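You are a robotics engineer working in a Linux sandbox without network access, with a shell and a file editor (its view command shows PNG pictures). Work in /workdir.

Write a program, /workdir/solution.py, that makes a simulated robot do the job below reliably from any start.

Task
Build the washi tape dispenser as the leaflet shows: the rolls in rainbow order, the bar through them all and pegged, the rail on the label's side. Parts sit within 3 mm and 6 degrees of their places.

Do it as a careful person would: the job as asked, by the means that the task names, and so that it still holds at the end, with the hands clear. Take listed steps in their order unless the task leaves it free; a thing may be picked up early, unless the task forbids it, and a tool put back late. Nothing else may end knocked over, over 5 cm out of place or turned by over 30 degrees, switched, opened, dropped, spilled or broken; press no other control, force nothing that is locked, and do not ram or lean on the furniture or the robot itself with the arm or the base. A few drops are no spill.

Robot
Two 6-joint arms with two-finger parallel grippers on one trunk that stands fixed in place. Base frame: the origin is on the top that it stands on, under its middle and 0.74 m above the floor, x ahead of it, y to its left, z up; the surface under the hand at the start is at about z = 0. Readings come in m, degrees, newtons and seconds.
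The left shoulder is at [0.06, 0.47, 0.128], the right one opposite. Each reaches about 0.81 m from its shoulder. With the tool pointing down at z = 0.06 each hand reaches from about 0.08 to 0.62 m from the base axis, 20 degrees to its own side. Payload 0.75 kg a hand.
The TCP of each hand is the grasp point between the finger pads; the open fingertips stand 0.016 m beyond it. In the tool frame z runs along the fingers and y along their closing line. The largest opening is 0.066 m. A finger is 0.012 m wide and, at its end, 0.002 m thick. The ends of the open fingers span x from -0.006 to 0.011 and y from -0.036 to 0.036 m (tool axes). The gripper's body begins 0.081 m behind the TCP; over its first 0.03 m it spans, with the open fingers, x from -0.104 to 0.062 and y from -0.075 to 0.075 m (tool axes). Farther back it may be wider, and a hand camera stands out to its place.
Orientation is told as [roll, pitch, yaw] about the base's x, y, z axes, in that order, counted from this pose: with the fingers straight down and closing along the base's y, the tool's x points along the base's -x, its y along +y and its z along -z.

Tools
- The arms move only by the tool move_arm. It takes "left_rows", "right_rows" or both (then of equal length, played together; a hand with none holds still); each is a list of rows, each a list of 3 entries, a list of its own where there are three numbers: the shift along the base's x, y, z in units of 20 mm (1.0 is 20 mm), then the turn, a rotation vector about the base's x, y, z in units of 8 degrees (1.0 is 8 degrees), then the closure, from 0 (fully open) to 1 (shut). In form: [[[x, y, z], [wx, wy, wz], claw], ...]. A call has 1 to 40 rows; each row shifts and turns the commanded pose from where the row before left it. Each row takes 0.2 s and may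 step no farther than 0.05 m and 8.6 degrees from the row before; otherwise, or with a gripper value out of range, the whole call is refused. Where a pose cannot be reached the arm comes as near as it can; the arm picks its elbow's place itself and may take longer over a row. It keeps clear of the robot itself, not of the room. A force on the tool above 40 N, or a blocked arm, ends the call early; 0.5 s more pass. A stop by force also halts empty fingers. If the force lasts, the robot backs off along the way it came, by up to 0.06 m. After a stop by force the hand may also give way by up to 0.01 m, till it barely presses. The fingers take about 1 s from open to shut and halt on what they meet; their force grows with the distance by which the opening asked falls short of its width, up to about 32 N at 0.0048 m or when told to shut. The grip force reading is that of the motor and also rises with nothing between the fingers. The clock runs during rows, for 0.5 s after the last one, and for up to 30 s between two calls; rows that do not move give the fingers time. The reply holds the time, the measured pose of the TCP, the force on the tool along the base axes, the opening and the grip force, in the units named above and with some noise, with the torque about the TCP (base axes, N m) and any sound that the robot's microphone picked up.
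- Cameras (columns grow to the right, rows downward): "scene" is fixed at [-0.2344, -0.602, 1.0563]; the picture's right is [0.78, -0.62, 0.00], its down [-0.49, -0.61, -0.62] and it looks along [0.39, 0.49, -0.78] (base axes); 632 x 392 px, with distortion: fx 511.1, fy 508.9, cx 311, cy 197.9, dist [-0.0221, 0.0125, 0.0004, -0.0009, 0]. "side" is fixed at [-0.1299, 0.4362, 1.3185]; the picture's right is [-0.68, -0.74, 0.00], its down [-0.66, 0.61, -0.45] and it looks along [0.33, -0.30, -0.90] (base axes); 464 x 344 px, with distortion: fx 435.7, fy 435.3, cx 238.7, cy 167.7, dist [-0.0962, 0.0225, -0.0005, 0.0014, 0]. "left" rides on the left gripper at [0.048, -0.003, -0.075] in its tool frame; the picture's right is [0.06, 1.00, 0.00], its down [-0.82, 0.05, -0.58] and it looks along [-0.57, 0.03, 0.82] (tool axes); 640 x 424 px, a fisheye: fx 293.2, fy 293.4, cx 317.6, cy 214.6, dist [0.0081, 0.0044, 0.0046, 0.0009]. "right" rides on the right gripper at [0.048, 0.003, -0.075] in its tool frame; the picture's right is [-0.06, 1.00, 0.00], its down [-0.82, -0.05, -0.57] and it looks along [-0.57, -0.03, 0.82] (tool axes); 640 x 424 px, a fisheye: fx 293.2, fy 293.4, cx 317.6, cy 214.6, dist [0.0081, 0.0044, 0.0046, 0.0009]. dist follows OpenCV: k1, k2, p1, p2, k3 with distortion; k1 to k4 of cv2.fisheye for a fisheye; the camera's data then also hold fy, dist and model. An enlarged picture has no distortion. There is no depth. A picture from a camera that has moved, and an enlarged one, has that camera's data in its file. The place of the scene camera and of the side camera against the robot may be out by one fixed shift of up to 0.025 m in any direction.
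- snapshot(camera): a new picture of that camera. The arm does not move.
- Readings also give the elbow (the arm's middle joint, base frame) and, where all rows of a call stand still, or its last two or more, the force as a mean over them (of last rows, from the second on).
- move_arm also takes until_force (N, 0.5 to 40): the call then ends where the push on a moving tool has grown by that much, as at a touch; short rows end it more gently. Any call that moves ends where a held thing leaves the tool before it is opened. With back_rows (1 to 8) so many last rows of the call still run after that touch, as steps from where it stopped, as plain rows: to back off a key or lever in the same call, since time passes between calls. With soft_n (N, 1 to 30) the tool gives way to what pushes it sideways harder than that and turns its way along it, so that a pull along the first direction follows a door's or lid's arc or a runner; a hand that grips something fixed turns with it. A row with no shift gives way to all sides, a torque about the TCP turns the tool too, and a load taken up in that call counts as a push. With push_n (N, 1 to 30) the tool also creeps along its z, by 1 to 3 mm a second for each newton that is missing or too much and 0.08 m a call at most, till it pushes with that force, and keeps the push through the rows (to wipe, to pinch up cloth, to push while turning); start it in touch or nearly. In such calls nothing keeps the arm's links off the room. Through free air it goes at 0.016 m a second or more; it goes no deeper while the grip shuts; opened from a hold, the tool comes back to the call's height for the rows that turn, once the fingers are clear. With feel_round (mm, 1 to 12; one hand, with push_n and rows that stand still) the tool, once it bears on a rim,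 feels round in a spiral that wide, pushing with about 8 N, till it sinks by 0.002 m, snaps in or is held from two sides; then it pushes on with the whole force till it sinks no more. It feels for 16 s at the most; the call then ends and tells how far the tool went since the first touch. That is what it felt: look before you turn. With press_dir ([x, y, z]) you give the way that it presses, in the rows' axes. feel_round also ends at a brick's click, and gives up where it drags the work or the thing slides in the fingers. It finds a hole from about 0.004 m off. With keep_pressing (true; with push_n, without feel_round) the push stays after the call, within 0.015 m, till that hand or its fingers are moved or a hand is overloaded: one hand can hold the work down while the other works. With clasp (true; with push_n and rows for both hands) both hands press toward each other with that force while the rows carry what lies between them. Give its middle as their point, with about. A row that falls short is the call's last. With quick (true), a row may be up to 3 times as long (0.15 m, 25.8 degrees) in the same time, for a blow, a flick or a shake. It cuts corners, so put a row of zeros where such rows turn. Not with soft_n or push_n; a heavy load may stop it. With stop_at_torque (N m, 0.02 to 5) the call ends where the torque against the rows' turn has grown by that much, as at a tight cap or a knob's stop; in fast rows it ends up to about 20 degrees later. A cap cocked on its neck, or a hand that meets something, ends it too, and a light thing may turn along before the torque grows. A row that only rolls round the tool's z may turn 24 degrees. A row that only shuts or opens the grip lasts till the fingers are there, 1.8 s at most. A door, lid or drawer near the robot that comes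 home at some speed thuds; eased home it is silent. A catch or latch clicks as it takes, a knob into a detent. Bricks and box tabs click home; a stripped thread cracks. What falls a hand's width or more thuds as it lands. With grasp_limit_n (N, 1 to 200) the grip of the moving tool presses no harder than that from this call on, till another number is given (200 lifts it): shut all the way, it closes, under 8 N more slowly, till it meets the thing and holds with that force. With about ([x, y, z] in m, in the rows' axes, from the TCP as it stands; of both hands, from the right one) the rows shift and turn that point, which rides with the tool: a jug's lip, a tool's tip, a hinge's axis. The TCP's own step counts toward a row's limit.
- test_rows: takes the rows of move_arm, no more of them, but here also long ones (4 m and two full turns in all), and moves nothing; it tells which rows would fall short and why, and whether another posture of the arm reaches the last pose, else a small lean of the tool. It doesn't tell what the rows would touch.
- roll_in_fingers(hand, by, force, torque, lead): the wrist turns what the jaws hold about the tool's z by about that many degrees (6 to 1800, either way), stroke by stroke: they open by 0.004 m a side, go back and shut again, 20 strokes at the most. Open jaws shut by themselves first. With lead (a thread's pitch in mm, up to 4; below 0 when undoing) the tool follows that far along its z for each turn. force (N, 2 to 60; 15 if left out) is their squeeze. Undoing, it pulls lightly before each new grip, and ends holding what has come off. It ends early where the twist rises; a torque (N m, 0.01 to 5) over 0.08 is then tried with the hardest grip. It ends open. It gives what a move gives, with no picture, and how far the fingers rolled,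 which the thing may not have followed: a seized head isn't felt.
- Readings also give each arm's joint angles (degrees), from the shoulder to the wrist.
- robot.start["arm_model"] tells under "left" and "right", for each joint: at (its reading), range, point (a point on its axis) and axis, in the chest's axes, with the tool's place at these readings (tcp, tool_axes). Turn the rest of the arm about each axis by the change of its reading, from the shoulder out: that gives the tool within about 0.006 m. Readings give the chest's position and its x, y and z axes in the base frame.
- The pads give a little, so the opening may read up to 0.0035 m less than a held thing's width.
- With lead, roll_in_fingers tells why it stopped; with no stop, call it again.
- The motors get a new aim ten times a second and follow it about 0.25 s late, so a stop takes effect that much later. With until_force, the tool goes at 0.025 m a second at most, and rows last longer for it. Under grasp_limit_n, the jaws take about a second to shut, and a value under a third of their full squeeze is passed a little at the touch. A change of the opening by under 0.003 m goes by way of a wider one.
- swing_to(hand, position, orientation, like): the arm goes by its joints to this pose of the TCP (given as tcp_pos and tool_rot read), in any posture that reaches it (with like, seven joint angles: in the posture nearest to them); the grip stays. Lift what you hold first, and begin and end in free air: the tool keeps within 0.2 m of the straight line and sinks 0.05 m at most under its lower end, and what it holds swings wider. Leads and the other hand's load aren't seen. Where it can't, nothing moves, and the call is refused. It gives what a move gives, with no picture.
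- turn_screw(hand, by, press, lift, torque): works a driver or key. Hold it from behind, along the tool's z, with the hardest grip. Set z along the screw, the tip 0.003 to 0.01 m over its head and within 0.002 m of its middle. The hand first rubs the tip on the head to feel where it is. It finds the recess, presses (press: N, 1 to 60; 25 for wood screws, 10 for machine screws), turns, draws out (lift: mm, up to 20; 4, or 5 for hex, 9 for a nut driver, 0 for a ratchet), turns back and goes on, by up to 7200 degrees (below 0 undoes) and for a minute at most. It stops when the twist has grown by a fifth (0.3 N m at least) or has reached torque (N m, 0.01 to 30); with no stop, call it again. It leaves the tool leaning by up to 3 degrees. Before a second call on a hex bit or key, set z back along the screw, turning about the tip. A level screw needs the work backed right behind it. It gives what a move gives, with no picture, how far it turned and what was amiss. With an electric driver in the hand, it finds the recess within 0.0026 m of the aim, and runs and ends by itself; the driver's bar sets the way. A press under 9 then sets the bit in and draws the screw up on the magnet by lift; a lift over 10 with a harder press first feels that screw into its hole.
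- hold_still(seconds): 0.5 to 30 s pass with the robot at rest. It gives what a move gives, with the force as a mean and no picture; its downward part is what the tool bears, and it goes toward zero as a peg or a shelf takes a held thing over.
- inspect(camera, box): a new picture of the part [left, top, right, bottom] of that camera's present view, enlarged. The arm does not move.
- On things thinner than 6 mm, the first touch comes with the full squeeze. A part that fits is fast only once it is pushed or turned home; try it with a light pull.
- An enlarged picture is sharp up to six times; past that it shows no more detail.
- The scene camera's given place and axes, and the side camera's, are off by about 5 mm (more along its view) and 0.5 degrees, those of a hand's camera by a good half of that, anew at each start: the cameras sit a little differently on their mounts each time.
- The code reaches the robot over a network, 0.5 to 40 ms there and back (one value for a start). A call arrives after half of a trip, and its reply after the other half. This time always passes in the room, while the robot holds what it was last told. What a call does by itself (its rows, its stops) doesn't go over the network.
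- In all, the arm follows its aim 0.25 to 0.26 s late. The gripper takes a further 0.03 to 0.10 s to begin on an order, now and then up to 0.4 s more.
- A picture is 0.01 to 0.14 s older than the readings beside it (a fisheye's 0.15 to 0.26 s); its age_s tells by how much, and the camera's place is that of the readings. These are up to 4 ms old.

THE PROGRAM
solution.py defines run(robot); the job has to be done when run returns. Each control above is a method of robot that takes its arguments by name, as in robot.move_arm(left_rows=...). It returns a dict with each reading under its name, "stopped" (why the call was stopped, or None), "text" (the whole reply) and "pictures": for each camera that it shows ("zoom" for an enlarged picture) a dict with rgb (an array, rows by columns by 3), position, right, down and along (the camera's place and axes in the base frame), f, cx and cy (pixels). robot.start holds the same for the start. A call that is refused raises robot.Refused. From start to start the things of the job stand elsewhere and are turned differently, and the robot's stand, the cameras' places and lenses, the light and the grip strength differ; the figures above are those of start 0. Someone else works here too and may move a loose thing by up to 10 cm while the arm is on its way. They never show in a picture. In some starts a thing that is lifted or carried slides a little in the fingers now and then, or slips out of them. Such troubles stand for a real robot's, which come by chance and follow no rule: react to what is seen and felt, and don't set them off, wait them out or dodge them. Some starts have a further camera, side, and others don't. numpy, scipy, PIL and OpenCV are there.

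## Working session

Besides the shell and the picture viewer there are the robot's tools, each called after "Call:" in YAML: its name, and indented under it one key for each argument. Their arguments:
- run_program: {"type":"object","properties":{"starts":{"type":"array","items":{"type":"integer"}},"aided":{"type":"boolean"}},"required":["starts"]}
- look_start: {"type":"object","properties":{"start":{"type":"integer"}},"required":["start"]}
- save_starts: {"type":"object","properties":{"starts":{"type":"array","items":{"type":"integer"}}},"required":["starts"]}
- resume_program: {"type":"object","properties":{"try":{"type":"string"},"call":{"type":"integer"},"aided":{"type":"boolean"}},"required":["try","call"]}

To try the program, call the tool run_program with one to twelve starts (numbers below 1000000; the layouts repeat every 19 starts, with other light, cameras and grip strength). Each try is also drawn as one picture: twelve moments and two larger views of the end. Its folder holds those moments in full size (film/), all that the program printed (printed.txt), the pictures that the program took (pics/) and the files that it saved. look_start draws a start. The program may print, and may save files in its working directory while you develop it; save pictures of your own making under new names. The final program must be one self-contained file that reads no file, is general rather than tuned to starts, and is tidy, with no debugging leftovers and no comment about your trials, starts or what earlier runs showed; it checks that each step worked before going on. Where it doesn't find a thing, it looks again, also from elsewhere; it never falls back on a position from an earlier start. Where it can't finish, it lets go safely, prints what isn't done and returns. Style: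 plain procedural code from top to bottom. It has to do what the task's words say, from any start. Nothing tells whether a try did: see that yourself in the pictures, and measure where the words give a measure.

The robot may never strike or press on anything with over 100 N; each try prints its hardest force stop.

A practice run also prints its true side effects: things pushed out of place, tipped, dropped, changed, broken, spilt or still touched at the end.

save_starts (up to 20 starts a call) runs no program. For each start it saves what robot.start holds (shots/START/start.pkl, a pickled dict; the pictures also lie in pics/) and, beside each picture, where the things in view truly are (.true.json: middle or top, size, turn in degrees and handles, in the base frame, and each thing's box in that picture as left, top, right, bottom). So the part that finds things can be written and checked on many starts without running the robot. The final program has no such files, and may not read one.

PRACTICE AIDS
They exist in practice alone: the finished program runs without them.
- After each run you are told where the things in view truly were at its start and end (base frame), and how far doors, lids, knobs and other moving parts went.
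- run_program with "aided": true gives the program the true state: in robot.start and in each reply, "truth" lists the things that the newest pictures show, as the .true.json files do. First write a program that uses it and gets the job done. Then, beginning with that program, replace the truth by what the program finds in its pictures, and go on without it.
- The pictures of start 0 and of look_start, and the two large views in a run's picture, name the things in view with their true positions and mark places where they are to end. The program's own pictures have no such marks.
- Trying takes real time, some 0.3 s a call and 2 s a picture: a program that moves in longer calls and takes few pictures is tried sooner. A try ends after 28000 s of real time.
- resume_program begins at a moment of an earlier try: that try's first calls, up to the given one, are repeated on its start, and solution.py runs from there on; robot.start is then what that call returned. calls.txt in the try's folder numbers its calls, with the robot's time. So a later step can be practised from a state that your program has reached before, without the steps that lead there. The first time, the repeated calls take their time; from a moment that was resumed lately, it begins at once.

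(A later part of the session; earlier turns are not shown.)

Call:
run_program:
  starts: [342,351,358,343,344,345,346,347,348,349,350,352]

```text
start 342: the program ran to its end; ended at 1127 s after 843 calls; force stops 0; side effects: none; picture: runs/047_start342/film.png
truly, at the start (base frame, m): dispenser base middle [0.404, -0.126, 0.015], turned 51.0 degrees; dotted tape roll middle [0.163, 0.112, 0.029], turned 154.0 degrees; dotted tape roll middle [0.228, 0.248, 0.029], turned 154.0 degrees; dotted tape roll middle [0.119, 0.022, 0.029], turned 154.0 degrees; dotted tape roll middle [0.184, 0.157, 0.029], turned 154.0 degrees; dotted tape roll middle [0.141, 0.067, 0.029], turned 154.0 degrees; dotted tape roll middle [0.206, 0.203, 0.029], turned 154.0 degrees; end cheek middle [0.386, 0.324, 0.035], turned -87.0 degrees; lock peg middle [0.612, 0.285, 0.006], turned -123.0 degrees; end cheek middle [0.389, 0.269, 0.035], turned -87.0 degrees; lock peg middle [0.4, 0.477, 0.006], turned -46.0 degrees; spindle bar middle [0.128, -0.146, 0.018], turned -94.0 degrees; notched rail middle [0.179, -0.149, 0.016], turned -94.0 degrees; parts holder middle [0.39, 0.249, 0.011], turned -87.0 degrees; roll holder middle [0.173, 0.135, 0.007], turned -116.0 degrees; bar rest middle [0.153, -0.148, 0.007], turned -94.0 degrees
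truly, at the end (base frame, m): dispenser base middle [0.391, -0.115, 0.015], turned 63.0 degrees; dotted tape roll middle [0.37, -0.157, 0.033], turned -27.0 degrees; dotted tape roll middle [0.379, -0.14, 0.033], turned -27.0 degrees; dotted tape roll middle [0.388, -0.124, 0.033], turned 153.0 degrees; dotted tape roll middle [0.396, -0.106, 0.033], turned -27.0 degrees; dotted tape roll middle [0.405, -0.089, 0.033], turned 154.0 degrees; dotted tape roll middle [0.413, -0.072, 0.033], turned 155.0 degrees; end cheek middle [0.362, -0.174, 0.037], turned 63.0 degrees; lock peg middle [0.356, -0.187, 0.041], turned -105.0 degrees; end cheek middle [0.421, -0.056, 0.037], turned 63.0 degrees; lock peg middle [0.427, -0.045, 0.041], turned -88.0 degrees; spindle bar middle [0.391, -0.116, 0.038], turned -117.0 degrees; notched rail middle [0.411, -0.125, 0.063], turned -117.0 degrees; parts holder middle [0.39, 0.249, 0.011], turned -87.0 degrees; bar rest middle [0.153, -0.148, 0.007], turned -94.0 degrees; roll holder middle [0.173, 0.135, 0.007], turned -116.0 degrees
The dispenser is built.

start 351: the program ran to its end; ended at 1065 s after 808 calls; force stops 0; side effects: none; picture: runs/047_start351/film.png
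truly, at the start (base frame, m): dispenser base middle [0.432, -0.29, 0.015], turned -106.0 degrees; dotted tape roll middle [0.246, 0.064, 0.029], turned 179.0 degrees; dotted tape roll middle [0.249, 0.214, 0.029], turned 179.0 degrees; dotted tape roll middle [0.244, -0.036, 0.029], turned 179.0 degrees; dotted tape roll middle [0.247, 0.114, 0.029], turned 179.0 degrees; dotted tape roll middle [0.245, 0.014, 0.029], turned 179.0 degrees; dotted tape roll middle [0.248, 0.164, 0.029], turned 179.0 degrees; end cheek middle [0.356, 0.177, 0.035], turned -95.0 degrees; lock peg middle [0.113, 0.003, 0.006], turned 98.0 degrees; end cheek middle [0.351, 0.122, 0.035], turned -95.0 degrees; lock peg middle [0.318, -0.237, 0.006], turned -156.0 degrees; spindle bar middle [0.171, -0.261, 0.018], turned -115.0 degrees; notched rail middle [0.218, -0.283, 0.016], turned -115.0 degrees; parts holder middle [0.35, 0.102, 0.011], turned -95.0 degrees; roll holder middle [0.246, 0.089, 0.007], turned -91.0 degrees; bar rest middle [0.195, -0.272, 0.007], turned -115.0 degrees
truly, at the end (base frame, m): dispenser base middle [0.434, -0.289, 0.015], turned -106.0 degrees; dotted tape roll middle [0.449, -0.243, 0.033], turned 164.0 degrees; dotted tape roll middle [0.441, -0.261, 0.033], turned -16.0 degrees; dotted tape roll middle [0.436, -0.28, 0.033], turned -17.0 degrees; dotted tape roll middle [0.432, -0.299, 0.033], turned 164.0 degrees; dotted tape roll middle [0.427, -0.317, 0.033], turned 163.0 degrees; dotted tape roll middle [0.42, -0.336, 0.033], turned -16.0 degrees; end cheek middle [0.415, -0.353, 0.037], turned -106.0 degrees; lock peg middle [0.413, -0.366, 0.041], turned 86.0 degrees; end cheek middle [0.452, -0.226, 0.037], turned -106.0 degrees;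 lock peg middle [0.454, -0.214, 0.041], turned -5.0 degrees; spindle bar middle [0.434, -0.29, 0.038], turned -106.0 degrees; notched rail middle [0.411, -0.284, 0.063], turned 74.0 degrees; bar rest middle [0.194, -0.272, 0.007], turned -115.0 degrees; parts holder middle [0.35, 0.103, 0.011], turned -95.0 degrees; roll holder middle [0.247, 0.089, 0.007], turned -90.0 degrees
The dispenser is built.

start 358: the program ran to its end; ended at 1085 s after 847 calls; force stops 0; side effects: none; picture: runs/047_start358/film.png
truly, at the start (base frame, m): dispenser base middle [0.176, 0.01, 0.015], turned 50.0 degrees; dotted tape roll middle [0.235, 0.252, 0.029], turned 28.0 degrees; dotted tape roll middle [0.203, 0.338, 0.03], turned -152.0 degrees; dotted tape roll middle [0.279, 0.159, 0.029], turned 24.0 degrees; dotted tape roll middle [0.222, 0.276, 0.022], turned 97.0 degrees; dotted tape roll middle [0.268, 0.186, 0.022], turned 79.0 degrees; dotted tape roll middle [0.205, 0.312, 0.027], turned 74.0 degrees; end cheek middle [0.408, 0.251, 0.035], turned -120.0 degrees; lock peg middle [0.244, -0.115, 0.014], turned 37.0 degrees; end cheek middle [0.38, 0.204, 0.035], turned -120.0 degrees; lock peg middle [0.3, -0.094, 0.014], turned -8.0 degrees; spindle bar middle [0.088, -0.19, 0.018], turned -119.0 degrees; notched rail middle [0.134, -0.215, 0.016], turned -119.0 degrees; parts holder middle [0.371, 0.186, 0.011], turned -120.0 degrees; roll holder middle [0.223, 0.277, 0.007], turned -65.0 degrees; bar rest middle [0.111, -0.202, 0.007], turned -119.0 degrees
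truly, at the end (base frame, m): dispenser base middle [0.176, 0.01, 0.015], turned 50.0 degrees; dotted tape roll middle [0.145, -0.027, 0.033], turned 140.0 degrees; dotted tape roll middle [0.158, -0.012, 0.033], turned -40.0 degrees; dotted tape roll middle [0.169, 0.003, 0.033], turned 141.0 degrees; dotted tape roll middle [0.183, 0.017, 0.033], turned -40.0 degrees; dotted tape roll middle [0.194, 0.031, 0.033], turned 140.0 degrees; dotted tape roll middle [0.206, 0.048, 0.033], turned 140.0 degrees; end cheek middle [0.218, 0.061, 0.037], turned 50.0 degrees; lock peg middle [0.226, 0.072, 0.041], turned 10.0 degrees; end cheek middle [0.134, -0.041, 0.037], turned 50.0 degrees; lock peg middle [0.126, -0.05, 0.041], turned 152.0 degrees; spindle bar middle [0.176, 0.011, 0.038], turned -130.0 degrees; notched rail middle [0.193, -0.004, 0.063], turned -130.0 degrees; roll holder middle [0.223, 0.278, 0.007], turned -65.0 degrees; parts holder middle [0.374, 0.191, 0.011], turned -120.0 degrees; bar rest middle [0.111, -0.202, 0.007], turned -119.0 degrees
The dispenser is built.

start 343: the program ran to its end; ended at 1012 s after 814 calls; force stops 0; side effects: none; picture: runs/047_start343/film.png
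truly, at the start (base frame, m): dispenser base middle [0.303, -0.011, 0.015], turned 89.0 degrees; dotted tape roll middle [0.139, 0.17, 0.029], turned -170.0 degrees; dotted tape roll middle [0.112, 0.318, 0.029], turned -170.0 degrees; dotted tape roll middle [0.156, 0.072, 0.029], turned -170.0 degrees; dotted tape roll middle [0.13, 0.219, 0.029], turned -170.0 degrees; dotted tape roll middle [0.148, 0.121, 0.029], turned -170.0 degrees; dotted tape roll middle [0.121, 0.269, 0.029], turned -170.0 degrees; end cheek middle [0.451, 0.187, 0.035], turned -86.0 degrees; lock peg middle [0.378, -0.046, 0.006], turned 62.0 degrees; end cheek middle [0.454, 0.132, 0.035], turned -86.0 degrees; lock peg middle [0.354, -0.09, 0.006], turned 158.0 degrees; spindle bar middle [0.158, -0.192, 0.018], turned -105.0 degrees; notched rail middle [0.208, -0.205, 0.016], turned -105.0 degrees; parts holder middle [0.456, 0.112, 0.011], turned -86.0 degrees; bar rest middle [0.183, -0.199, 0.007], turned -105.0 degrees; leaflet middle [0.633, -0.019, 0.133], turned -90.0 degrees
truly, at the end (base frame, m): dispenser base middle [0.304, -0.011, 0.015], turned 89.0 degrees; dotted tape roll middle [0.305, -0.058, 0.033], turned 179.0 degrees; dotted tape roll middle [0.304, -0.04, 0.033], turned 0.0 degrees; dotted tape roll middle [0.304, -0.02, 0.033], turned -1.0 degrees; dotted tape roll middle [0.303, -0.001, 0.033], turned -1.0 degrees; dotted tape roll middle [0.306, 0.018, 0.033], turned 179.0 degrees; dotted tape roll middle [0.304, 0.037, 0.033], turned -1.0 degrees; end cheek middle [0.305, 0.055, 0.037], turned 89.0 degrees; lock peg middle [0.303, -0.089, 0.041], turned 102.0 degrees; end cheek middle [0.304, -0.077, 0.037], turned 89.0 degrees; lock peg middle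 [0.304, 0.069, 0.041], turned 90.0 degrees; spindle bar middle [0.304, -0.01, 0.038], turned -91.0 degrees; notched rail middle [0.327, -0.011, 0.063], turned -91.0 degrees; bar rest middle [0.181, -0.199, 0.007], turned -105.0 degrees; roll holder middle [0.134, 0.194, 0.007], turned -80.0 degrees
the second peg is not where it was
The dispenser is built.

start 344: the program ran to its end; ended at 1111 s after 842 calls; force stops 0; side effects: none; picture: runs/047_start344/film.png
truly, at the start (base frame, m): dispenser base middle [0.139, 0.013, 0.015], turned 105.0 degrees; dotted tape roll middle [0.227, 0.277, 0.029], turned 168.0 degrees; dotted tape roll middle [0.259, 0.424, 0.029], turned 168.0 degrees; dotted tape roll middle [0.205, 0.179, 0.029], turned 168.0 degrees; dotted tape roll middle [0.237, 0.326, 0.029], turned 168.0 degrees; dotted tape roll middle [0.216, 0.228, 0.029], turned 168.0 degrees; dotted tape roll middle [0.248, 0.375, 0.029], turned 168.0 degrees; end cheek middle [0.358, 0.368, 0.035], turned -81.0 degrees; lock peg middle [0.467, 0.084, 0.006], turned -78.0 degrees; end cheek middle [0.366, 0.314, 0.035], turned -81.0 degrees; lock peg middle [0.483, 0.111, 0.006], turned -16.0 degrees; spindle bar middle [0.339, -0.162, 0.018], turned -84.0 degrees; notched rail middle [0.391, -0.157, 0.016], turned -84.0 degrees; parts holder middle [0.37, 0.294, 0.011], turned -81.0 degrees; roll holder middle [0.231, 0.302, 0.007], turned -102.0 degrees; bar rest middle [0.365, -0.159, 0.007], turned -84.0 degrees
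truly, at the end (base frame, m): dispenser base middle [0.141, 0.006, 0.015], turned 105.0 degrees; dotted tape roll middle [0.152, -0.04, 0.033], turned 15.0 degrees; dotted tape roll middle [0.149, -0.021, 0.033], turned -165.0 degrees; dotted tape roll middle [0.144, -0.003, 0.033], turned -165.0 degrees; dotted tape roll middle [0.137, 0.015, 0.033], turned 15.0 degrees; dotted tape roll middle [0.132, 0.034, 0.033], turned -164.0 degrees; dotted tape roll middle [0.127, 0.052, 0.033], turned -165.0 degrees; end cheek middle [0.158, -0.058, 0.037], turned 105.0 degrees; lock peg middle [0.161, -0.068, 0.041], turned 121.0 degrees; end cheek middle [0.124, 0.069, 0.037], turned 105.0 degrees; lock peg middle [0.119, 0.085, 0.041], turned 57.0 degrees; spindle bar middle [0.14, 0.008, 0.038], turned -75.0 degrees; notched rail middle [0.162, 0.012, 0.063], turned -75.0 degrees; roll holder middle [0.232, 0.302, 0.007], turned -103.0 degrees; parts holder middle [0.37, 0.294, 0.011], turned -81.0 degrees; bar rest middle [0.365, -0.159, 0.007], turned -84.0 degrees
The dispenser is built.

start 345: the program ran to its end; ended at 908 s after 718 calls; force stops 0; side effects: none; picture: runs/047_start345/film.png
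truly, at the start (base frame, m): dispenser base middle [0.195, -0.084, 0.015], turned -152.0 degrees; dotted tape roll middle [0.245, 0.141, 0.029], turned 176.0 degrees; dotted tape roll middle [0.256, 0.291, 0.029], turned 176.0 degrees; dotted tape roll middle [0.237, 0.041, 0.029], turned 176.0 degrees; dotted tape roll middle [0.248, 0.191, 0.029], turned 176.0 degrees; dotted tape roll middle [0.241, 0.091, 0.029], turned 176.0 degrees; dotted tape roll middle [0.252, 0.241, 0.029], turned 176.0 degrees; end cheek middle [0.388, 0.256, 0.035], turned -84.0 degrees; lock peg middle [0.464, -0.025, 0.006], turned -118.0 degrees; end cheek middle [0.394, 0.201, 0.035], turned -84.0 degrees; lock peg middle [0.376, -0.11, 0.006], turned -7.0 degrees; spindle bar middle [0.344, -0.365, 0.018], turned -70.0 degrees; notched rail middle [0.393, -0.348, 0.016], turned -70.0 degrees; parts holder middle [0.396, 0.181, 0.011], turned -84.0 degrees; roll holder middle [0.245, 0.166, 0.007], turned -94.0 degrees; bar rest middle [0.369, -0.356, 0.007], turned -70.0 degrees
truly, at the end (base frame, m): dispenser base middle [0.194, -0.083, 0.015], turned -152.0 degrees; dotted tape roll middle [0.236, -0.06, 0.033], turned -62.0 degrees; dotted tape roll middle [0.219, -0.069, 0.033], turned -62.0 degrees; dotted tape roll middle [0.203, -0.078, 0.033], turned -62.0 degrees; dotted tape roll middle [0.187, -0.088, 0.033], turned 118.0 degrees; dotted tape roll middle [0.17, -0.097, 0.033], turned 118.0 degrees; dotted tape roll middle [0.153, -0.106, 0.033], turned 118.0 degrees; end cheek middle [0.136, -0.114, 0.037], turned -152.0 degrees; lock peg middle [0.265, -0.046, 0.041], turned -141.0 degrees; end cheek middle [0.253, -0.053, 0.037], turned -152.0 degrees;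 lock peg middle [0.125, -0.12, 0.041], turned -23.0 degrees; spindle bar middle [0.195, -0.083, 0.038], turned 28.0 degrees; notched rail middle [0.393, -0.348, 0.016], turned -70.0 degrees; bar rest middle [0.369, -0.356, 0.007], turned -70.0 degrees; leaflet middle [0.638, -0.06, 0.133], turned -83.0 degrees; roll holder middle [0.246, 0.166, 0.007], turned -94.0 degrees
the left arm has no free way
the left arm has no free way
the left arm has no free way
the left arm has no free way
the left arm has no free way
the left arm has no free way
the left arm has no free way
the left arm has no free way
the left arm has no free way
the left arm has no free way
the left arm has no free way
the left arm has no free way
the left arm has no free way
the left arm has no free way
the left arm has no free way
the left arm has no free way
the left arm has no free way
the left arm has no free way
Not in place: rail

start 346: the program ran to its end; ended at 1041 s after 781 calls; force stops 0; side effects: none; picture: runs/047_start346/film.png
truly, at the start (base frame, m): dispenser base middle [0.313, -0.224, 0.015], turned -164.0 degrees; dotted tape roll middle [0.178, 0.131, 0.029], turned -166.0 degrees; dotted tape roll middle [0.142, 0.277, 0.029], turned -166.0 degrees; dotted tape roll middle [0.203, 0.034, 0.029], turned -166.0 degrees; dotted tape roll middle [0.166, 0.18, 0.029], turned -166.0 degrees; dotted tape roll middle [0.19, 0.083, 0.029], turned -166.0 degrees; dotted tape roll middle [0.154, 0.228, 0.029], turned -166.0 degrees; end cheek middle [0.291, 0.043, 0.035], turned -86.0 degrees; lock peg middle [0.133, 0.013, 0.006], turned -31.0 degrees; end cheek middle [0.295, -0.012, 0.035], turned -86.0 degrees; lock peg middle [0.152, -0.105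, 0.006], turned 71.0 degrees; spindle bar middle [0.213, -0.453, 0.018], turned -58.0 degrees; notched rail middle [0.257, -0.426, 0.016], turned -58.0 degrees; parts holder middle [0.296, -0.031, 0.011], turned -86.0 degrees; roll holder middle [0.171, 0.155, 0.007], turned -76.0 degrees; bar rest middle [0.235, -0.439, 0.007], turned -58.0 degrees
truly, at the end (base frame, m): dispenser base middle [0.328, -0.219, 0.015], turned -165.0 degrees; dotted tape roll middle [0.375, -0.207, 0.033], turned 105.0 degrees; dotted tape roll middle [0.356, -0.212, 0.033], turned -75.0 degrees; dotted tape roll middle [0.338, -0.216, 0.033], turned 105.0 degrees; dotted tape roll middle [0.319, -0.221, 0.033], turned 104.0 degrees; dotted tape roll middle [0.301, -0.226, 0.033], turned 105.0 degrees; dotted tape roll middle [0.282, -0.231, 0.033], turned 105.0 degrees; end cheek middle [0.392, -0.201, 0.037], turned -165.0 degrees; lock peg middle [0.252, -0.239, 0.041], turned -156.0 degrees; end cheek middle [0.264, -0.235, 0.037], turned -165.0 degrees; lock peg middle [0.404, -0.198, 0.041], turned 115.0 degrees; spindle bar middle [0.328, -0.219, 0.038], turned -165.0 degrees; notched rail middle [0.321, -0.196, 0.063], turned -165.0 degrees; bar rest middle [0.234, -0.44, 0.007], turned -59.0 degrees; roll holder middle [0.172, 0.156, 0.007], turned -76.0 degrees
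The dispenser is built.

start 347: the program ran to its end; ended at 3898 s after 2382 calls; force stops 0; side effects: none; picture: runs/047_start347/film.png
truly, at the start (base frame, m): dispenser base middle [0.226, 0.023, 0.015], turned -160.0 degrees; dotted tape roll middle [0.189, 0.238, 0.029], turned -179.0 degrees; dotted tape roll middle [0.185, 0.388, 0.029], turned -179.0 degrees; dotted tape roll middle [0.191, 0.138, 0.029], turned -179.0 degrees; dotted tape roll middle [0.188, 0.288, 0.029], turned -179.0 degrees; dotted tape roll middle [0.19, 0.188, 0.029], turned -179.0 degrees; dotted tape roll middle [0.186, 0.338, 0.029], turned -179.0 degrees; end cheek middle [0.391, 0.241, 0.035], turned -81.0 degrees; lock peg middle [0.344, -0.065, 0.006], turned -73.0 degrees; end cheek middle [0.4, 0.187, 0.035], turned -81.0 degrees; lock peg middle [0.288, 0.423, 0.006], turned 41.0 degrees; spindle bar middle [0.106, -0.198, 0.018], turned -116.0 degrees; notched rail middle [0.153, -0.221, 0.016], turned -116.0 degrees; parts holder middle [0.403, 0.167, 0.011], turned -81.0 degrees; leaflet middle [0.593, 0.095, 0.133], turned -96.0 degrees; roll holder middle [0.187, 0.263, 0.007], turned -89.0 degrees
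truly, at the end (base frame, m): dispenser base middle [0.226, 0.038, 0.015], turned -153.0 degrees; dotted tape roll middle [0.269, 0.06, 0.033], turned 117.0 degrees; dotted tape roll middle [0.252, 0.052, 0.033], turned 117.0 degrees; dotted tape roll middle [0.234, 0.043, 0.033], turned 117.0 degrees; dotted tape roll middle [0.218, 0.033, 0.033], turned 117.0 degrees; dotted tape roll middle [0.2, 0.026, 0.033], turned -63.0 degrees; dotted tape roll middle [0.183, 0.017, 0.033], turned -63.0 degrees; end cheek middle [0.167, 0.009, 0.037], turned -152.0 degrees; lock peg middle [0.281, -0.077, 0.007], turned -74.0 degrees; end cheek middle [0.285, 0.069, 0.037], turned -153.0 degrees; lock peg middle [0.288, 0.423, 0.006], turned 41.0 degrees; spindle bar middle [0.338, -0.082, 0.004], turned 90.0 degrees; notched rail middle [0.153, -0.221, 0.016], turned -116.0 degrees; roll holder middle [0.189, 0.264, 0.007], turned -88.0 degrees; bar rest middle [0.129, -0.21, 0.007], turned -116.0 degrees; parts holder middle [0.402, 0.17, 0.011], turned -80.0 degrees
no hand gets the bar in
no hand gets the bar in
no hand gets the bar in
no hand gets the bar in
no hand gets the bar in
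no hand gets the bar in
no hand gets the bar in
no hand gets the bar in
Not in place: bar, first peg, second peg, rail

start 348: the program ran to its end; ended at 1204 s after 883 calls; force stops 0; side effects: none; picture: runs/047_start348/film.png
truly, at the start (base frame, m): dispenser base middle [0.434, -0.052, 0.015], turned -93.0 degrees; dotted tape roll middle [0.234, 0.216, 0.029], turned 176.0 degrees; dotted tape roll middle [0.243, 0.366, 0.029], turned 176.0 degrees; dotted tape roll middle [0.227, 0.116, 0.029], turned 176.0 degrees; dotted tape roll middle [0.237, 0.266, 0.029], turned 176.0 degrees; dotted tape roll middle [0.23, 0.166, 0.029], turned 176.0 degrees; dotted tape roll middle [0.24, 0.316, 0.029], turned 176.0 degrees; end cheek middle [0.399, 0.25, 0.035], turned -83.0 degrees; lock peg middle [0.255, -0.133, 0.006], turned 40.0 degrees; end cheek middle [0.405, 0.195, 0.035], turned -83.0 degrees; lock peg middle [0.161, 0.193, 0.006], turned -39.0 degrees; spindle bar middle [0.226, -0.318, 0.018], turned -114.0 degrees; notched rail middle [0.273, -0.339, 0.016], turned -114.0 degrees; parts holder middle [0.408, 0.175, 0.011], turned -83.0 degrees; roll holder middle [0.234, 0.241, 0.007], turned -94.0 degrees; bar rest middle [0.249, -0.329, 0.007], turned -114.0 degrees
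truly, at the end (base frame, m): dispenser base middle [0.434, -0.051, 0.015], turned -92.0 degrees; dotted tape roll middle [0.437, -0.004, 0.033], turned -2.0 degrees; dotted tape roll middle [0.434, -0.023, 0.033], turned 178.0 degrees; dotted tape roll middle [0.436, -0.042, 0.033], turned 178.0 degrees; dotted tape roll middle [0.434, -0.061, 0.033], turned -1.0 degrees; dotted tape roll middle [0.434, -0.081, 0.033], turned 178.0 degrees; dotted tape roll middle [0.433, -0.1, 0.033], turned -2.0 degrees; end cheek middle [0.432, -0.118, 0.037], turned -92.0 degrees; lock peg middle [0.433, -0.13, 0.041], turned 99.0 degrees; end cheek middle [0.437, 0.014, 0.037], turned -92.0 degrees; lock peg middle [0.437, 0.028, 0.041], turned 74.0 degrees; spindle bar middle [0.435, -0.051, 0.038], turned 88.0 degrees; notched rail middle [0.412, -0.051, 0.063], turned 88.0 degrees; bar rest middle [0.248, -0.329, 0.007], turned -114.0 degrees; roll holder middle [0.237, 0.241, 0.007], turned -94.0 degrees; parts holder middle [0.407, 0.176, 0.011], turned -83.0 degrees
the first peg is not where it was
The dispenser is built.

start 349: the program ran to its end; ended at 1340 s after 1008 calls; force stops 0; side effects: none; picture: runs/047_start349/film.png
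truly, at the start (base frame, m): dispenser base middle [0.377, -0.155, 0.015], turned -82.0 degrees; dotted tape roll middle [0.255, 0.253, 0.029], turned 179.0 degrees; dotted tape roll middle [0.257, 0.403, 0.029], turned 179.0 degrees; dotted tape roll middle [0.253, 0.153, 0.029], turned 179.0 degrees; dotted tape roll middle [0.255, 0.303, 0.029], turned 179.0 degrees; dotted tape roll middle [0.254, 0.203, 0.029], turned 179.0 degrees; dotted tape roll middle [0.256, 0.353, 0.029], turned 179.0 degrees; end cheek middle [0.406, 0.283, 0.035], turned -108.0 degrees; lock peg middle [0.169, 0.224, 0.006], turned -116.0 degrees; end cheek middle [0.389, 0.23, 0.035], turned -108.0 degrees; lock peg middle [0.387, 0.419, 0.006], turned -48.0 degrees; spindle bar middle [0.14, -0.249, 0.018], turned -63.0 degrees; notched rail middle [0.187, -0.225, 0.016], turned -63.0 degrees; parts holder middle [0.383, 0.211, 0.011], turned -108.0 degrees; roll holder middle [0.254, 0.278, 0.007], turned -91.0 degrees; bar rest middle [0.164, -0.237, 0.007], turned -63.0 degrees
truly, at the end (base frame, m): dispenser base middle [0.38, -0.16, 0.015], turned -84.0 degrees; dotted tape roll middle [0.374, -0.113, 0.033], turned 6.0 degrees; dotted tape roll middle [0.376, -0.132, 0.033], turned 6.0 degrees; dotted tape roll middle [0.378, -0.151, 0.033], turned -174.0 degrees; dotted tape roll middle [0.381, -0.17, 0.033], turned -173.0 degrees; dotted tape roll middle [0.383, -0.189, 0.033], turned -174.0 degrees; dotted tape roll middle [0.385, -0.208, 0.033], turned 6.0 degrees; end cheek middle [0.374, -0.095, 0.037], turned -84.0 degrees; lock peg middle [0.371, -0.082, 0.041], turned -64.0 degrees; end cheek middle [0.388, -0.226, 0.037], turned -84.0 degrees; lock peg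 middle [0.392, -0.24, 0.041], turned 52.0 degrees; spindle bar middle [0.381, -0.161, 0.038], turned -83.0 degrees; notched rail middle [0.359, -0.163, 0.063], turned -84.0 degrees; roll holder middle [0.255, 0.278, 0.007], turned -91.0 degrees; bar rest middle [0.164, -0.237, 0.007], turned -63.0 degrees; parts holder middle [0.383, 0.212, 0.011], turned -108.0 degrees
The dispenser is built.

start 350: the program ran to its end; ended at 972 s after 759 calls; force stops 0; side effects: none; picture: runs/047_start350/film.png
truly, at the start (base frame, m): dispenser base middle [0.144, -0.093, 0.015], turned -179.0 degrees; dotted tape roll middle [0.113, 0.101, 0.029], turned 171.0 degrees; dotted tape roll middle [0.137, 0.249, 0.029], turned 171.0 degrees; dotted tape roll middle [0.097, 0.002, 0.029], turned 171.0 degrees; dotted tape roll middle [0.121, 0.15, 0.029], turned 171.0 degrees; dotted tape roll middle [0.105, 0.051, 0.029], turned 171.0 degrees; dotted tape roll middle [0.129, 0.199, 0.029], turned 171.0 degrees; end cheek middle [0.418, 0.162, 0.035], turned -101.0 degrees; lock peg middle [0.288, 0.416, 0.006], turned -88.0 degrees; end cheek middle [0.408, 0.108, 0.035], turned -101.0 degrees; lock peg middle [0.199, 0.273, 0.006], turned 47.0 degrees; spindle bar middle [0.298, -0.152, 0.018], turned -118.0 degrees; notched rail middle [0.343, -0.176, 0.016], turned -118.0 degrees; bar rest middle [0.32, -0.164, 0.007], turned -118.0 degrees; parts holder middle [0.404, 0.089, 0.011], turned -101.0 degrees; leaflet middle [0.6, -0.02, 0.133], turned -86.0 degrees
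truly, at the end (base frame, m): dispenser base middle [0.151, -0.107, 0.015], turned -179.0 degrees; dotted tape roll middle [0.2, -0.107, 0.033], turned 91.0 degrees; dotted tape roll middle [0.179, -0.107, 0.033], turned 91.0 degrees; dotted tape roll middle [0.161, -0.106, 0.033], turned 91.0 degrees; dotted tape roll middle [0.141, -0.108, 0.033], turned 91.0 degrees; dotted tape roll middle [0.123, -0.107, 0.033], turned -89.0 degrees; dotted tape roll middle [0.103, -0.107, 0.033], turned -89.0 degrees; end cheek middle [0.085, -0.108, 0.037], turned -179.0 degrees; lock peg middle [0.23, -0.106, 0.041], turned 12.0 degrees; end cheek middle [0.217, -0.106, 0.037], turned -179.0 degrees; lock peg middle [0.073, -0.108, 0.041], turned 14.0 degrees; spindle bar middle [0.151, -0.107, 0.038], turned 1.0 degrees; notched rail middle [0.151, -0.085, 0.063], turned 1.0 degrees; bar rest middle [0.32, -0.164, 0.007], turned -118.0 degrees; roll holder middle [0.118, 0.125, 0.007], turned -99.0 degrees
the right hand does not see the second peg as it was offered
The dispenser is built.

start 352: the program ran to its end; ended at 1105 s after 842 calls; force stops 0; side effects: none; picture: runs/047_start352/film.png
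truly, at the start (base frame, m): dispenser base middle [0.126, -0.153, 0.015], turned 109.0 degrees; dotted tape roll middle [0.218, 0.157, 0.029], turned 170.0 degrees; dotted tape roll middle [0.244, 0.305, 0.029], turned 170.0 degrees; dotted tape roll middle [0.201, 0.058, 0.029], turned 170.0 degrees; dotted tape roll middle [0.227, 0.206, 0.029], turned 170.0 degrees; dotted tape roll middle [0.21, 0.108, 0.029], turned 170.0 degrees; dotted tape roll middle [0.236, 0.255, 0.029], turned 170.0 degrees; end cheek middle [0.404, 0.253, 0.035], turned -90.0 degrees; lock peg middle [0.389, -0.052, 0.006], turned -142.0 degrees; end cheek middle [0.404, 0.198, 0.035], turned -90.0 degrees; lock peg middle [0.515, 0.178, 0.006], turned 173.0 degrees; spindle bar middle [0.261, -0.282, 0.018], turned -122.0 degrees; notched rail middle [0.305, -0.309, 0.016], turned -122.0 degrees; parts holder middle [0.404, 0.178, 0.011], turned -90.0 degrees; roll holder middle [0.222, 0.182, 0.007], turned -100.0 degrees; leaflet middle [0.54, -0.211, 0.133], turned -98.0 degrees
truly, at the end (base frame, m): dispenser base middle [0.126, -0.153, 0.015], turned 109.0 degrees; dotted tape roll middle [0.141, -0.198, 0.033], turned 19.0 degrees; dotted tape roll middle [0.137, -0.179, 0.033], turned -161.0 degrees; dotted tape roll middle [0.13, -0.161, 0.033], turned -161.0 degrees; dotted tape roll middle [0.124, -0.144, 0.033], turned -161.0 degrees; dotted tape roll middle [0.118, -0.125, 0.033], turned -161.0 degrees; dotted tape roll middle [0.11, -0.107, 0.033], turned -160.0 degrees; end cheek middle [0.105, -0.09, 0.037], turned 109.0 degrees; lock peg middle [0.099, -0.078, 0.041], turned 120.0 degrees; end cheek middle [0.148, -0.215, 0.037], turned 109.0 degrees; lock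 peg middle [0.152, -0.227, 0.041], turned -57.0 degrees; spindle bar middle [0.126, -0.153, 0.038], turned 109.0 degrees; notched rail middle [0.148, -0.145, 0.063], turned -71.0 degrees; bar rest middle [0.283, -0.296, 0.007], turned -122.0 degrees; roll holder middle [0.222, 0.182, 0.007], turned -100.0 degrees; parts holder middle [0.404, 0.181, 0.011], turned -90.0 degrees
The dispenser is built.
```

```bash
cd /workdir && ls runs/047_start345 | head; tail -30 runs/047_start345/calls.txt | cut -c1-220; cat src/g_motion.py
```

```text
calls.txt
film
film.png
pics
printed.txt
solution.py
689 845.5 s move_arm
690 846.5 s hold_still
691 846.5 s inspect
692 850.4 s move_arm
693 851.4 s hold_still
694 851.4 s inspect
695 855.9 s move_arm
696 856.9 s hold_still
697 856.9 s inspect
698 860.8 s move_arm
699 861.8 s hold_still
700 861.8 s inspect
701 864.8 s move_arm
702 867.3 s move_arm
703 869.9 s move_arm
704 872.5 s move_arm
705 875.0 s move_arm
706 877.5 s move_arm
707 880.1 s move_arm
708 882.7 s move_arm
709 885.2 s move_arm
710 887.7 s move_arm
711 890.3 s move_arm
712 892.8 s move_arm
713 895.3 s move_arm
714 897.9 s move_arm
715 900.4 s move_arm
716 902.9 s move_arm
717 905.5 s move_arm
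718 908.1 s move_arm


# ---------------------------------------------------------------- moving the arms

FRICTION = np.array([0.15, 0.68, 0.42, 0.14, 0.2, 0.17]) * DEG


class Setback(Exception):
    """A step went wrong; the part in question is taken up anew."""


def take_reading(job, reading):
    job.reading = reading
    for arm in job.arms:
        set_joints(job, arm, joints_for(arm, read_pose(reading, arm.side)))
        arm.width = 1000 * reading[arm.side + '_gripper_width']


def reset_aim(job, arm):
    """Rows only shift an arm's command; this sets it outright, to where the arm is."""
    T = command_for(arm, arm.q)
    R = (T @ turn(Y, 180))[:3, :3]
    angles = np.array([np.arctan2(R[2, 1], R[2, 2]), -np.arcsin(R[2, 0]), np.arctan2(R[1, 0], R[0, 0])]) / DEG
    take_reading(job, job.robot.swing_to(hand=arm.side, position=(T[:3, 3] / 1000).tolist(),
                                         orientation=angles.tolist(), like=job.reading[arm.side + '_joint angles']))
    arm.aim = T


def rows_to(arm, aims):
    """The rows that take an arm's command through these poses."""
    rows = []
    for aim in aims:
        move, spin = aim[:3, 3] - arm.aim[:3, 3], rotvec(aim[:3, :3] @ arm.aim[:3, :3].T) / DEG
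        count = int(max(np.linalg.norm(move) / 49, np.linalg.norm(spin) / 8.5)) + 1
        rows += [[(move / 20 / count).tolist(), (spin / 8 / count).tolist(), arm.claw]] * count
        arm.aim = aim
    return rows


def play(job, *moves, **options):
    """Plays each (arm, aims) together; it is a setback if the robot stops or can't reach."""
    rows = [rows_to(arm, aims) for arm, aims in moves]
    count = max(map(len, rows))
    rows = {arm.side + '_rows': own + rows_to(arm, [arm.aim] * (count - len(own)))
            for (arm, _), own in zip(moves, rows)}
    for first in range(0, count, 40):
        batch = {key: own[first:first + 40] for key, own in rows.items()}
        take_reading(job, job.robot.move_arm(**batch, **options))
        stopped = job.reading['stopped']
        if stopped or 'out of reach' in job.reading['text']:
            for arm, _ in moves:
                arm.aim = read_pose(job.reading, arm.side) if stopped else command_for(arm, arm.q)
            raise Setback(stopped.split(';')[0] if stopped else 'a pose was out of reach')


def leads_for(arm, signs):
    """How far each joint's command must run ahead for it to turn one way or the other against its friction."""
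    return FRICTION * signs + (arm.drag[0] * (1 - signs) + arm.drag[1] * (1 + signs)) / 2


def learn_drag(arm, signs, wanted):
    """Corrects the leads of the joints that were turned by how far they ended from their aim."""
    arm.drag = np.clip(arm.drag + 0.35 * np.array([signs < -0.9, signs > 0.9]) * (wanted - arm.q), -DEG, DEG)


def joints_to(arm, T):
    """The joint readings at which the tool truly has the pose T."""
    return joints_for(arm, T @ inverse(arm.tool.T)) - arm.offset


def follow(job, *moves, free=True):
    """Moves each (arm, joint path), leading every joint by its friction, which is learnt in free air."""
    signs = [np.clip(np.diff([arm.q, *path], axis=0) / (0.03 * DEG), -1, 1) for arm, path in moves]
    aims = [[command_for(arm, q, lead) for q, lead in zip(path, leads_for(arm, own))]
            for (arm, path), own in zip(moves, signs)]
    play(job, *((arm, own + own[-1:]) for (arm, _), own in zip(moves, aims)))
    for (arm, path), own in zip(moves, signs):
        if np.abs(path[-1] - arm.q).max() > 8 * DEG and gap(forward(arm, arm.q)[0], arm.aim)[0] > 25:
            reset_aim(job, arm)
            raise Setback(f'the {arm.side} arm fell short of its aim')
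        if free:
            learn_drag(arm, own[-1], path[-1])


def joint_line(arm, start, end, mm=40, degrees=7.5):
    """Joint angles on the straight way between two postures, in steps of the tool no larger than given."""
    poses = [forward(arm, q)[0] for q in np.linspace(start, end, 7)]
    steps = np.array([gap(A, B) for A, B in zip(poses, poses[1:])]) / (mm, degrees)
    return list(np.linspace(start, end, int(6 * steps.max()) + 2)[1:])


def slide(job, arm, goal, mm=12, free=True):
    """Moves the tool straight to a pose, by so many mm a row."""
    start = world(arm.tool)
    step = step_of(inverse(start) @ goal)
    count = int(max(np.linalg.norm(step[:3]) / mm, np.linalg.norm(step[3:]) / (5 * DEG))) + 1
    follow(job, (arm, [joints_to(arm, start @ nudge(step * (k + 1) / count)) for k in range(count)]), free=free)


def settle(job, arm, goal, point, mm, degrees):
    """Brings the tool to a pose within these errors at a point of the room, about the room's axes.
    Joints stick and jump, so each try moves as few of them as will do. Says whether any try was needed."""
    lever, extra = apply(inverse(goal), point), np.zeros((2, 6))
    allowed = np.r_[np.ones(3) * mm, np.ones(3) * degrees * DEG]
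    uses = np.array(list(itertools.product((0, 1), repeat=6)))
    for attempt in range(10):
        T = world(arm.tool)
        error = np.r_[point - apply(T, lever), rotvec(goal[:3, :3] @ T[:3, :3].T)] / allowed
        if np.abs(error).max() < 1 + 0.1 * attempt:
            return attempt > 0
        J = adjoint(shift(*-apply(T, lever)) @ T) @ forward(arm, arm.q + arm.offset)[1] / allowed[:, None]
        steps = np.linalg.pinv(J * uses[:, None], 1e-6) @ error * uses
        step = steps[np.argmin(np.sum((error - steps @ J.T) ** 2, 1) + uses @ [0.25, 0.5, 0.6, 0.25, 0.3, 0.15]
                               + np.sum((steps / (3 * DEG)) ** 2, 1))]
        wanted, signs, ways = arm.q + step, np.sign(step), np.array([step < 0, step > 0])
        slack = leads_for(arm, 0 * signs) - (0, 0.25 * DEG, 0, 0, 0, 0)
        lead = leads_for(arm, signs) + np.sum(ways * extra, 0)
        play(job, (arm, [command_for(arm, arm.q, slack), command_for(arm, wanted, lead)]))
        learn_drag(arm, signs, wanted)
        extra = np.clip(extra + 0.45 * ways * (wanted - arm.q), -0.5 * DEG, 0.5 * DEG)
    return True


def set_fingers(job, arm, width, newtons=200):
    arm.claw = float(np.clip(1 - width / OPENING, 0, 1))
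    play(job, (arm, [arm.aim] * 2), grasp_limit_n=newtons)


def tool_looking(arm, eye, target, ahead):
    """The tool pose whose camera looks from eye at target, clear of the fingers, which lie toward ahead."""
    sight = unit(np.subtract(target, eye))
    right = unit(np.cross(ahead, sight))
    return pose(np.c_[right, np.cross(sight, right), sight], eye) @ turn(X, -25) @ inverse(arm.camera.T)


def home_joints(arm):
    return joints_for(arm, shift(260, arm.shoulder[1], 230) @ turn(Y, 180))
```

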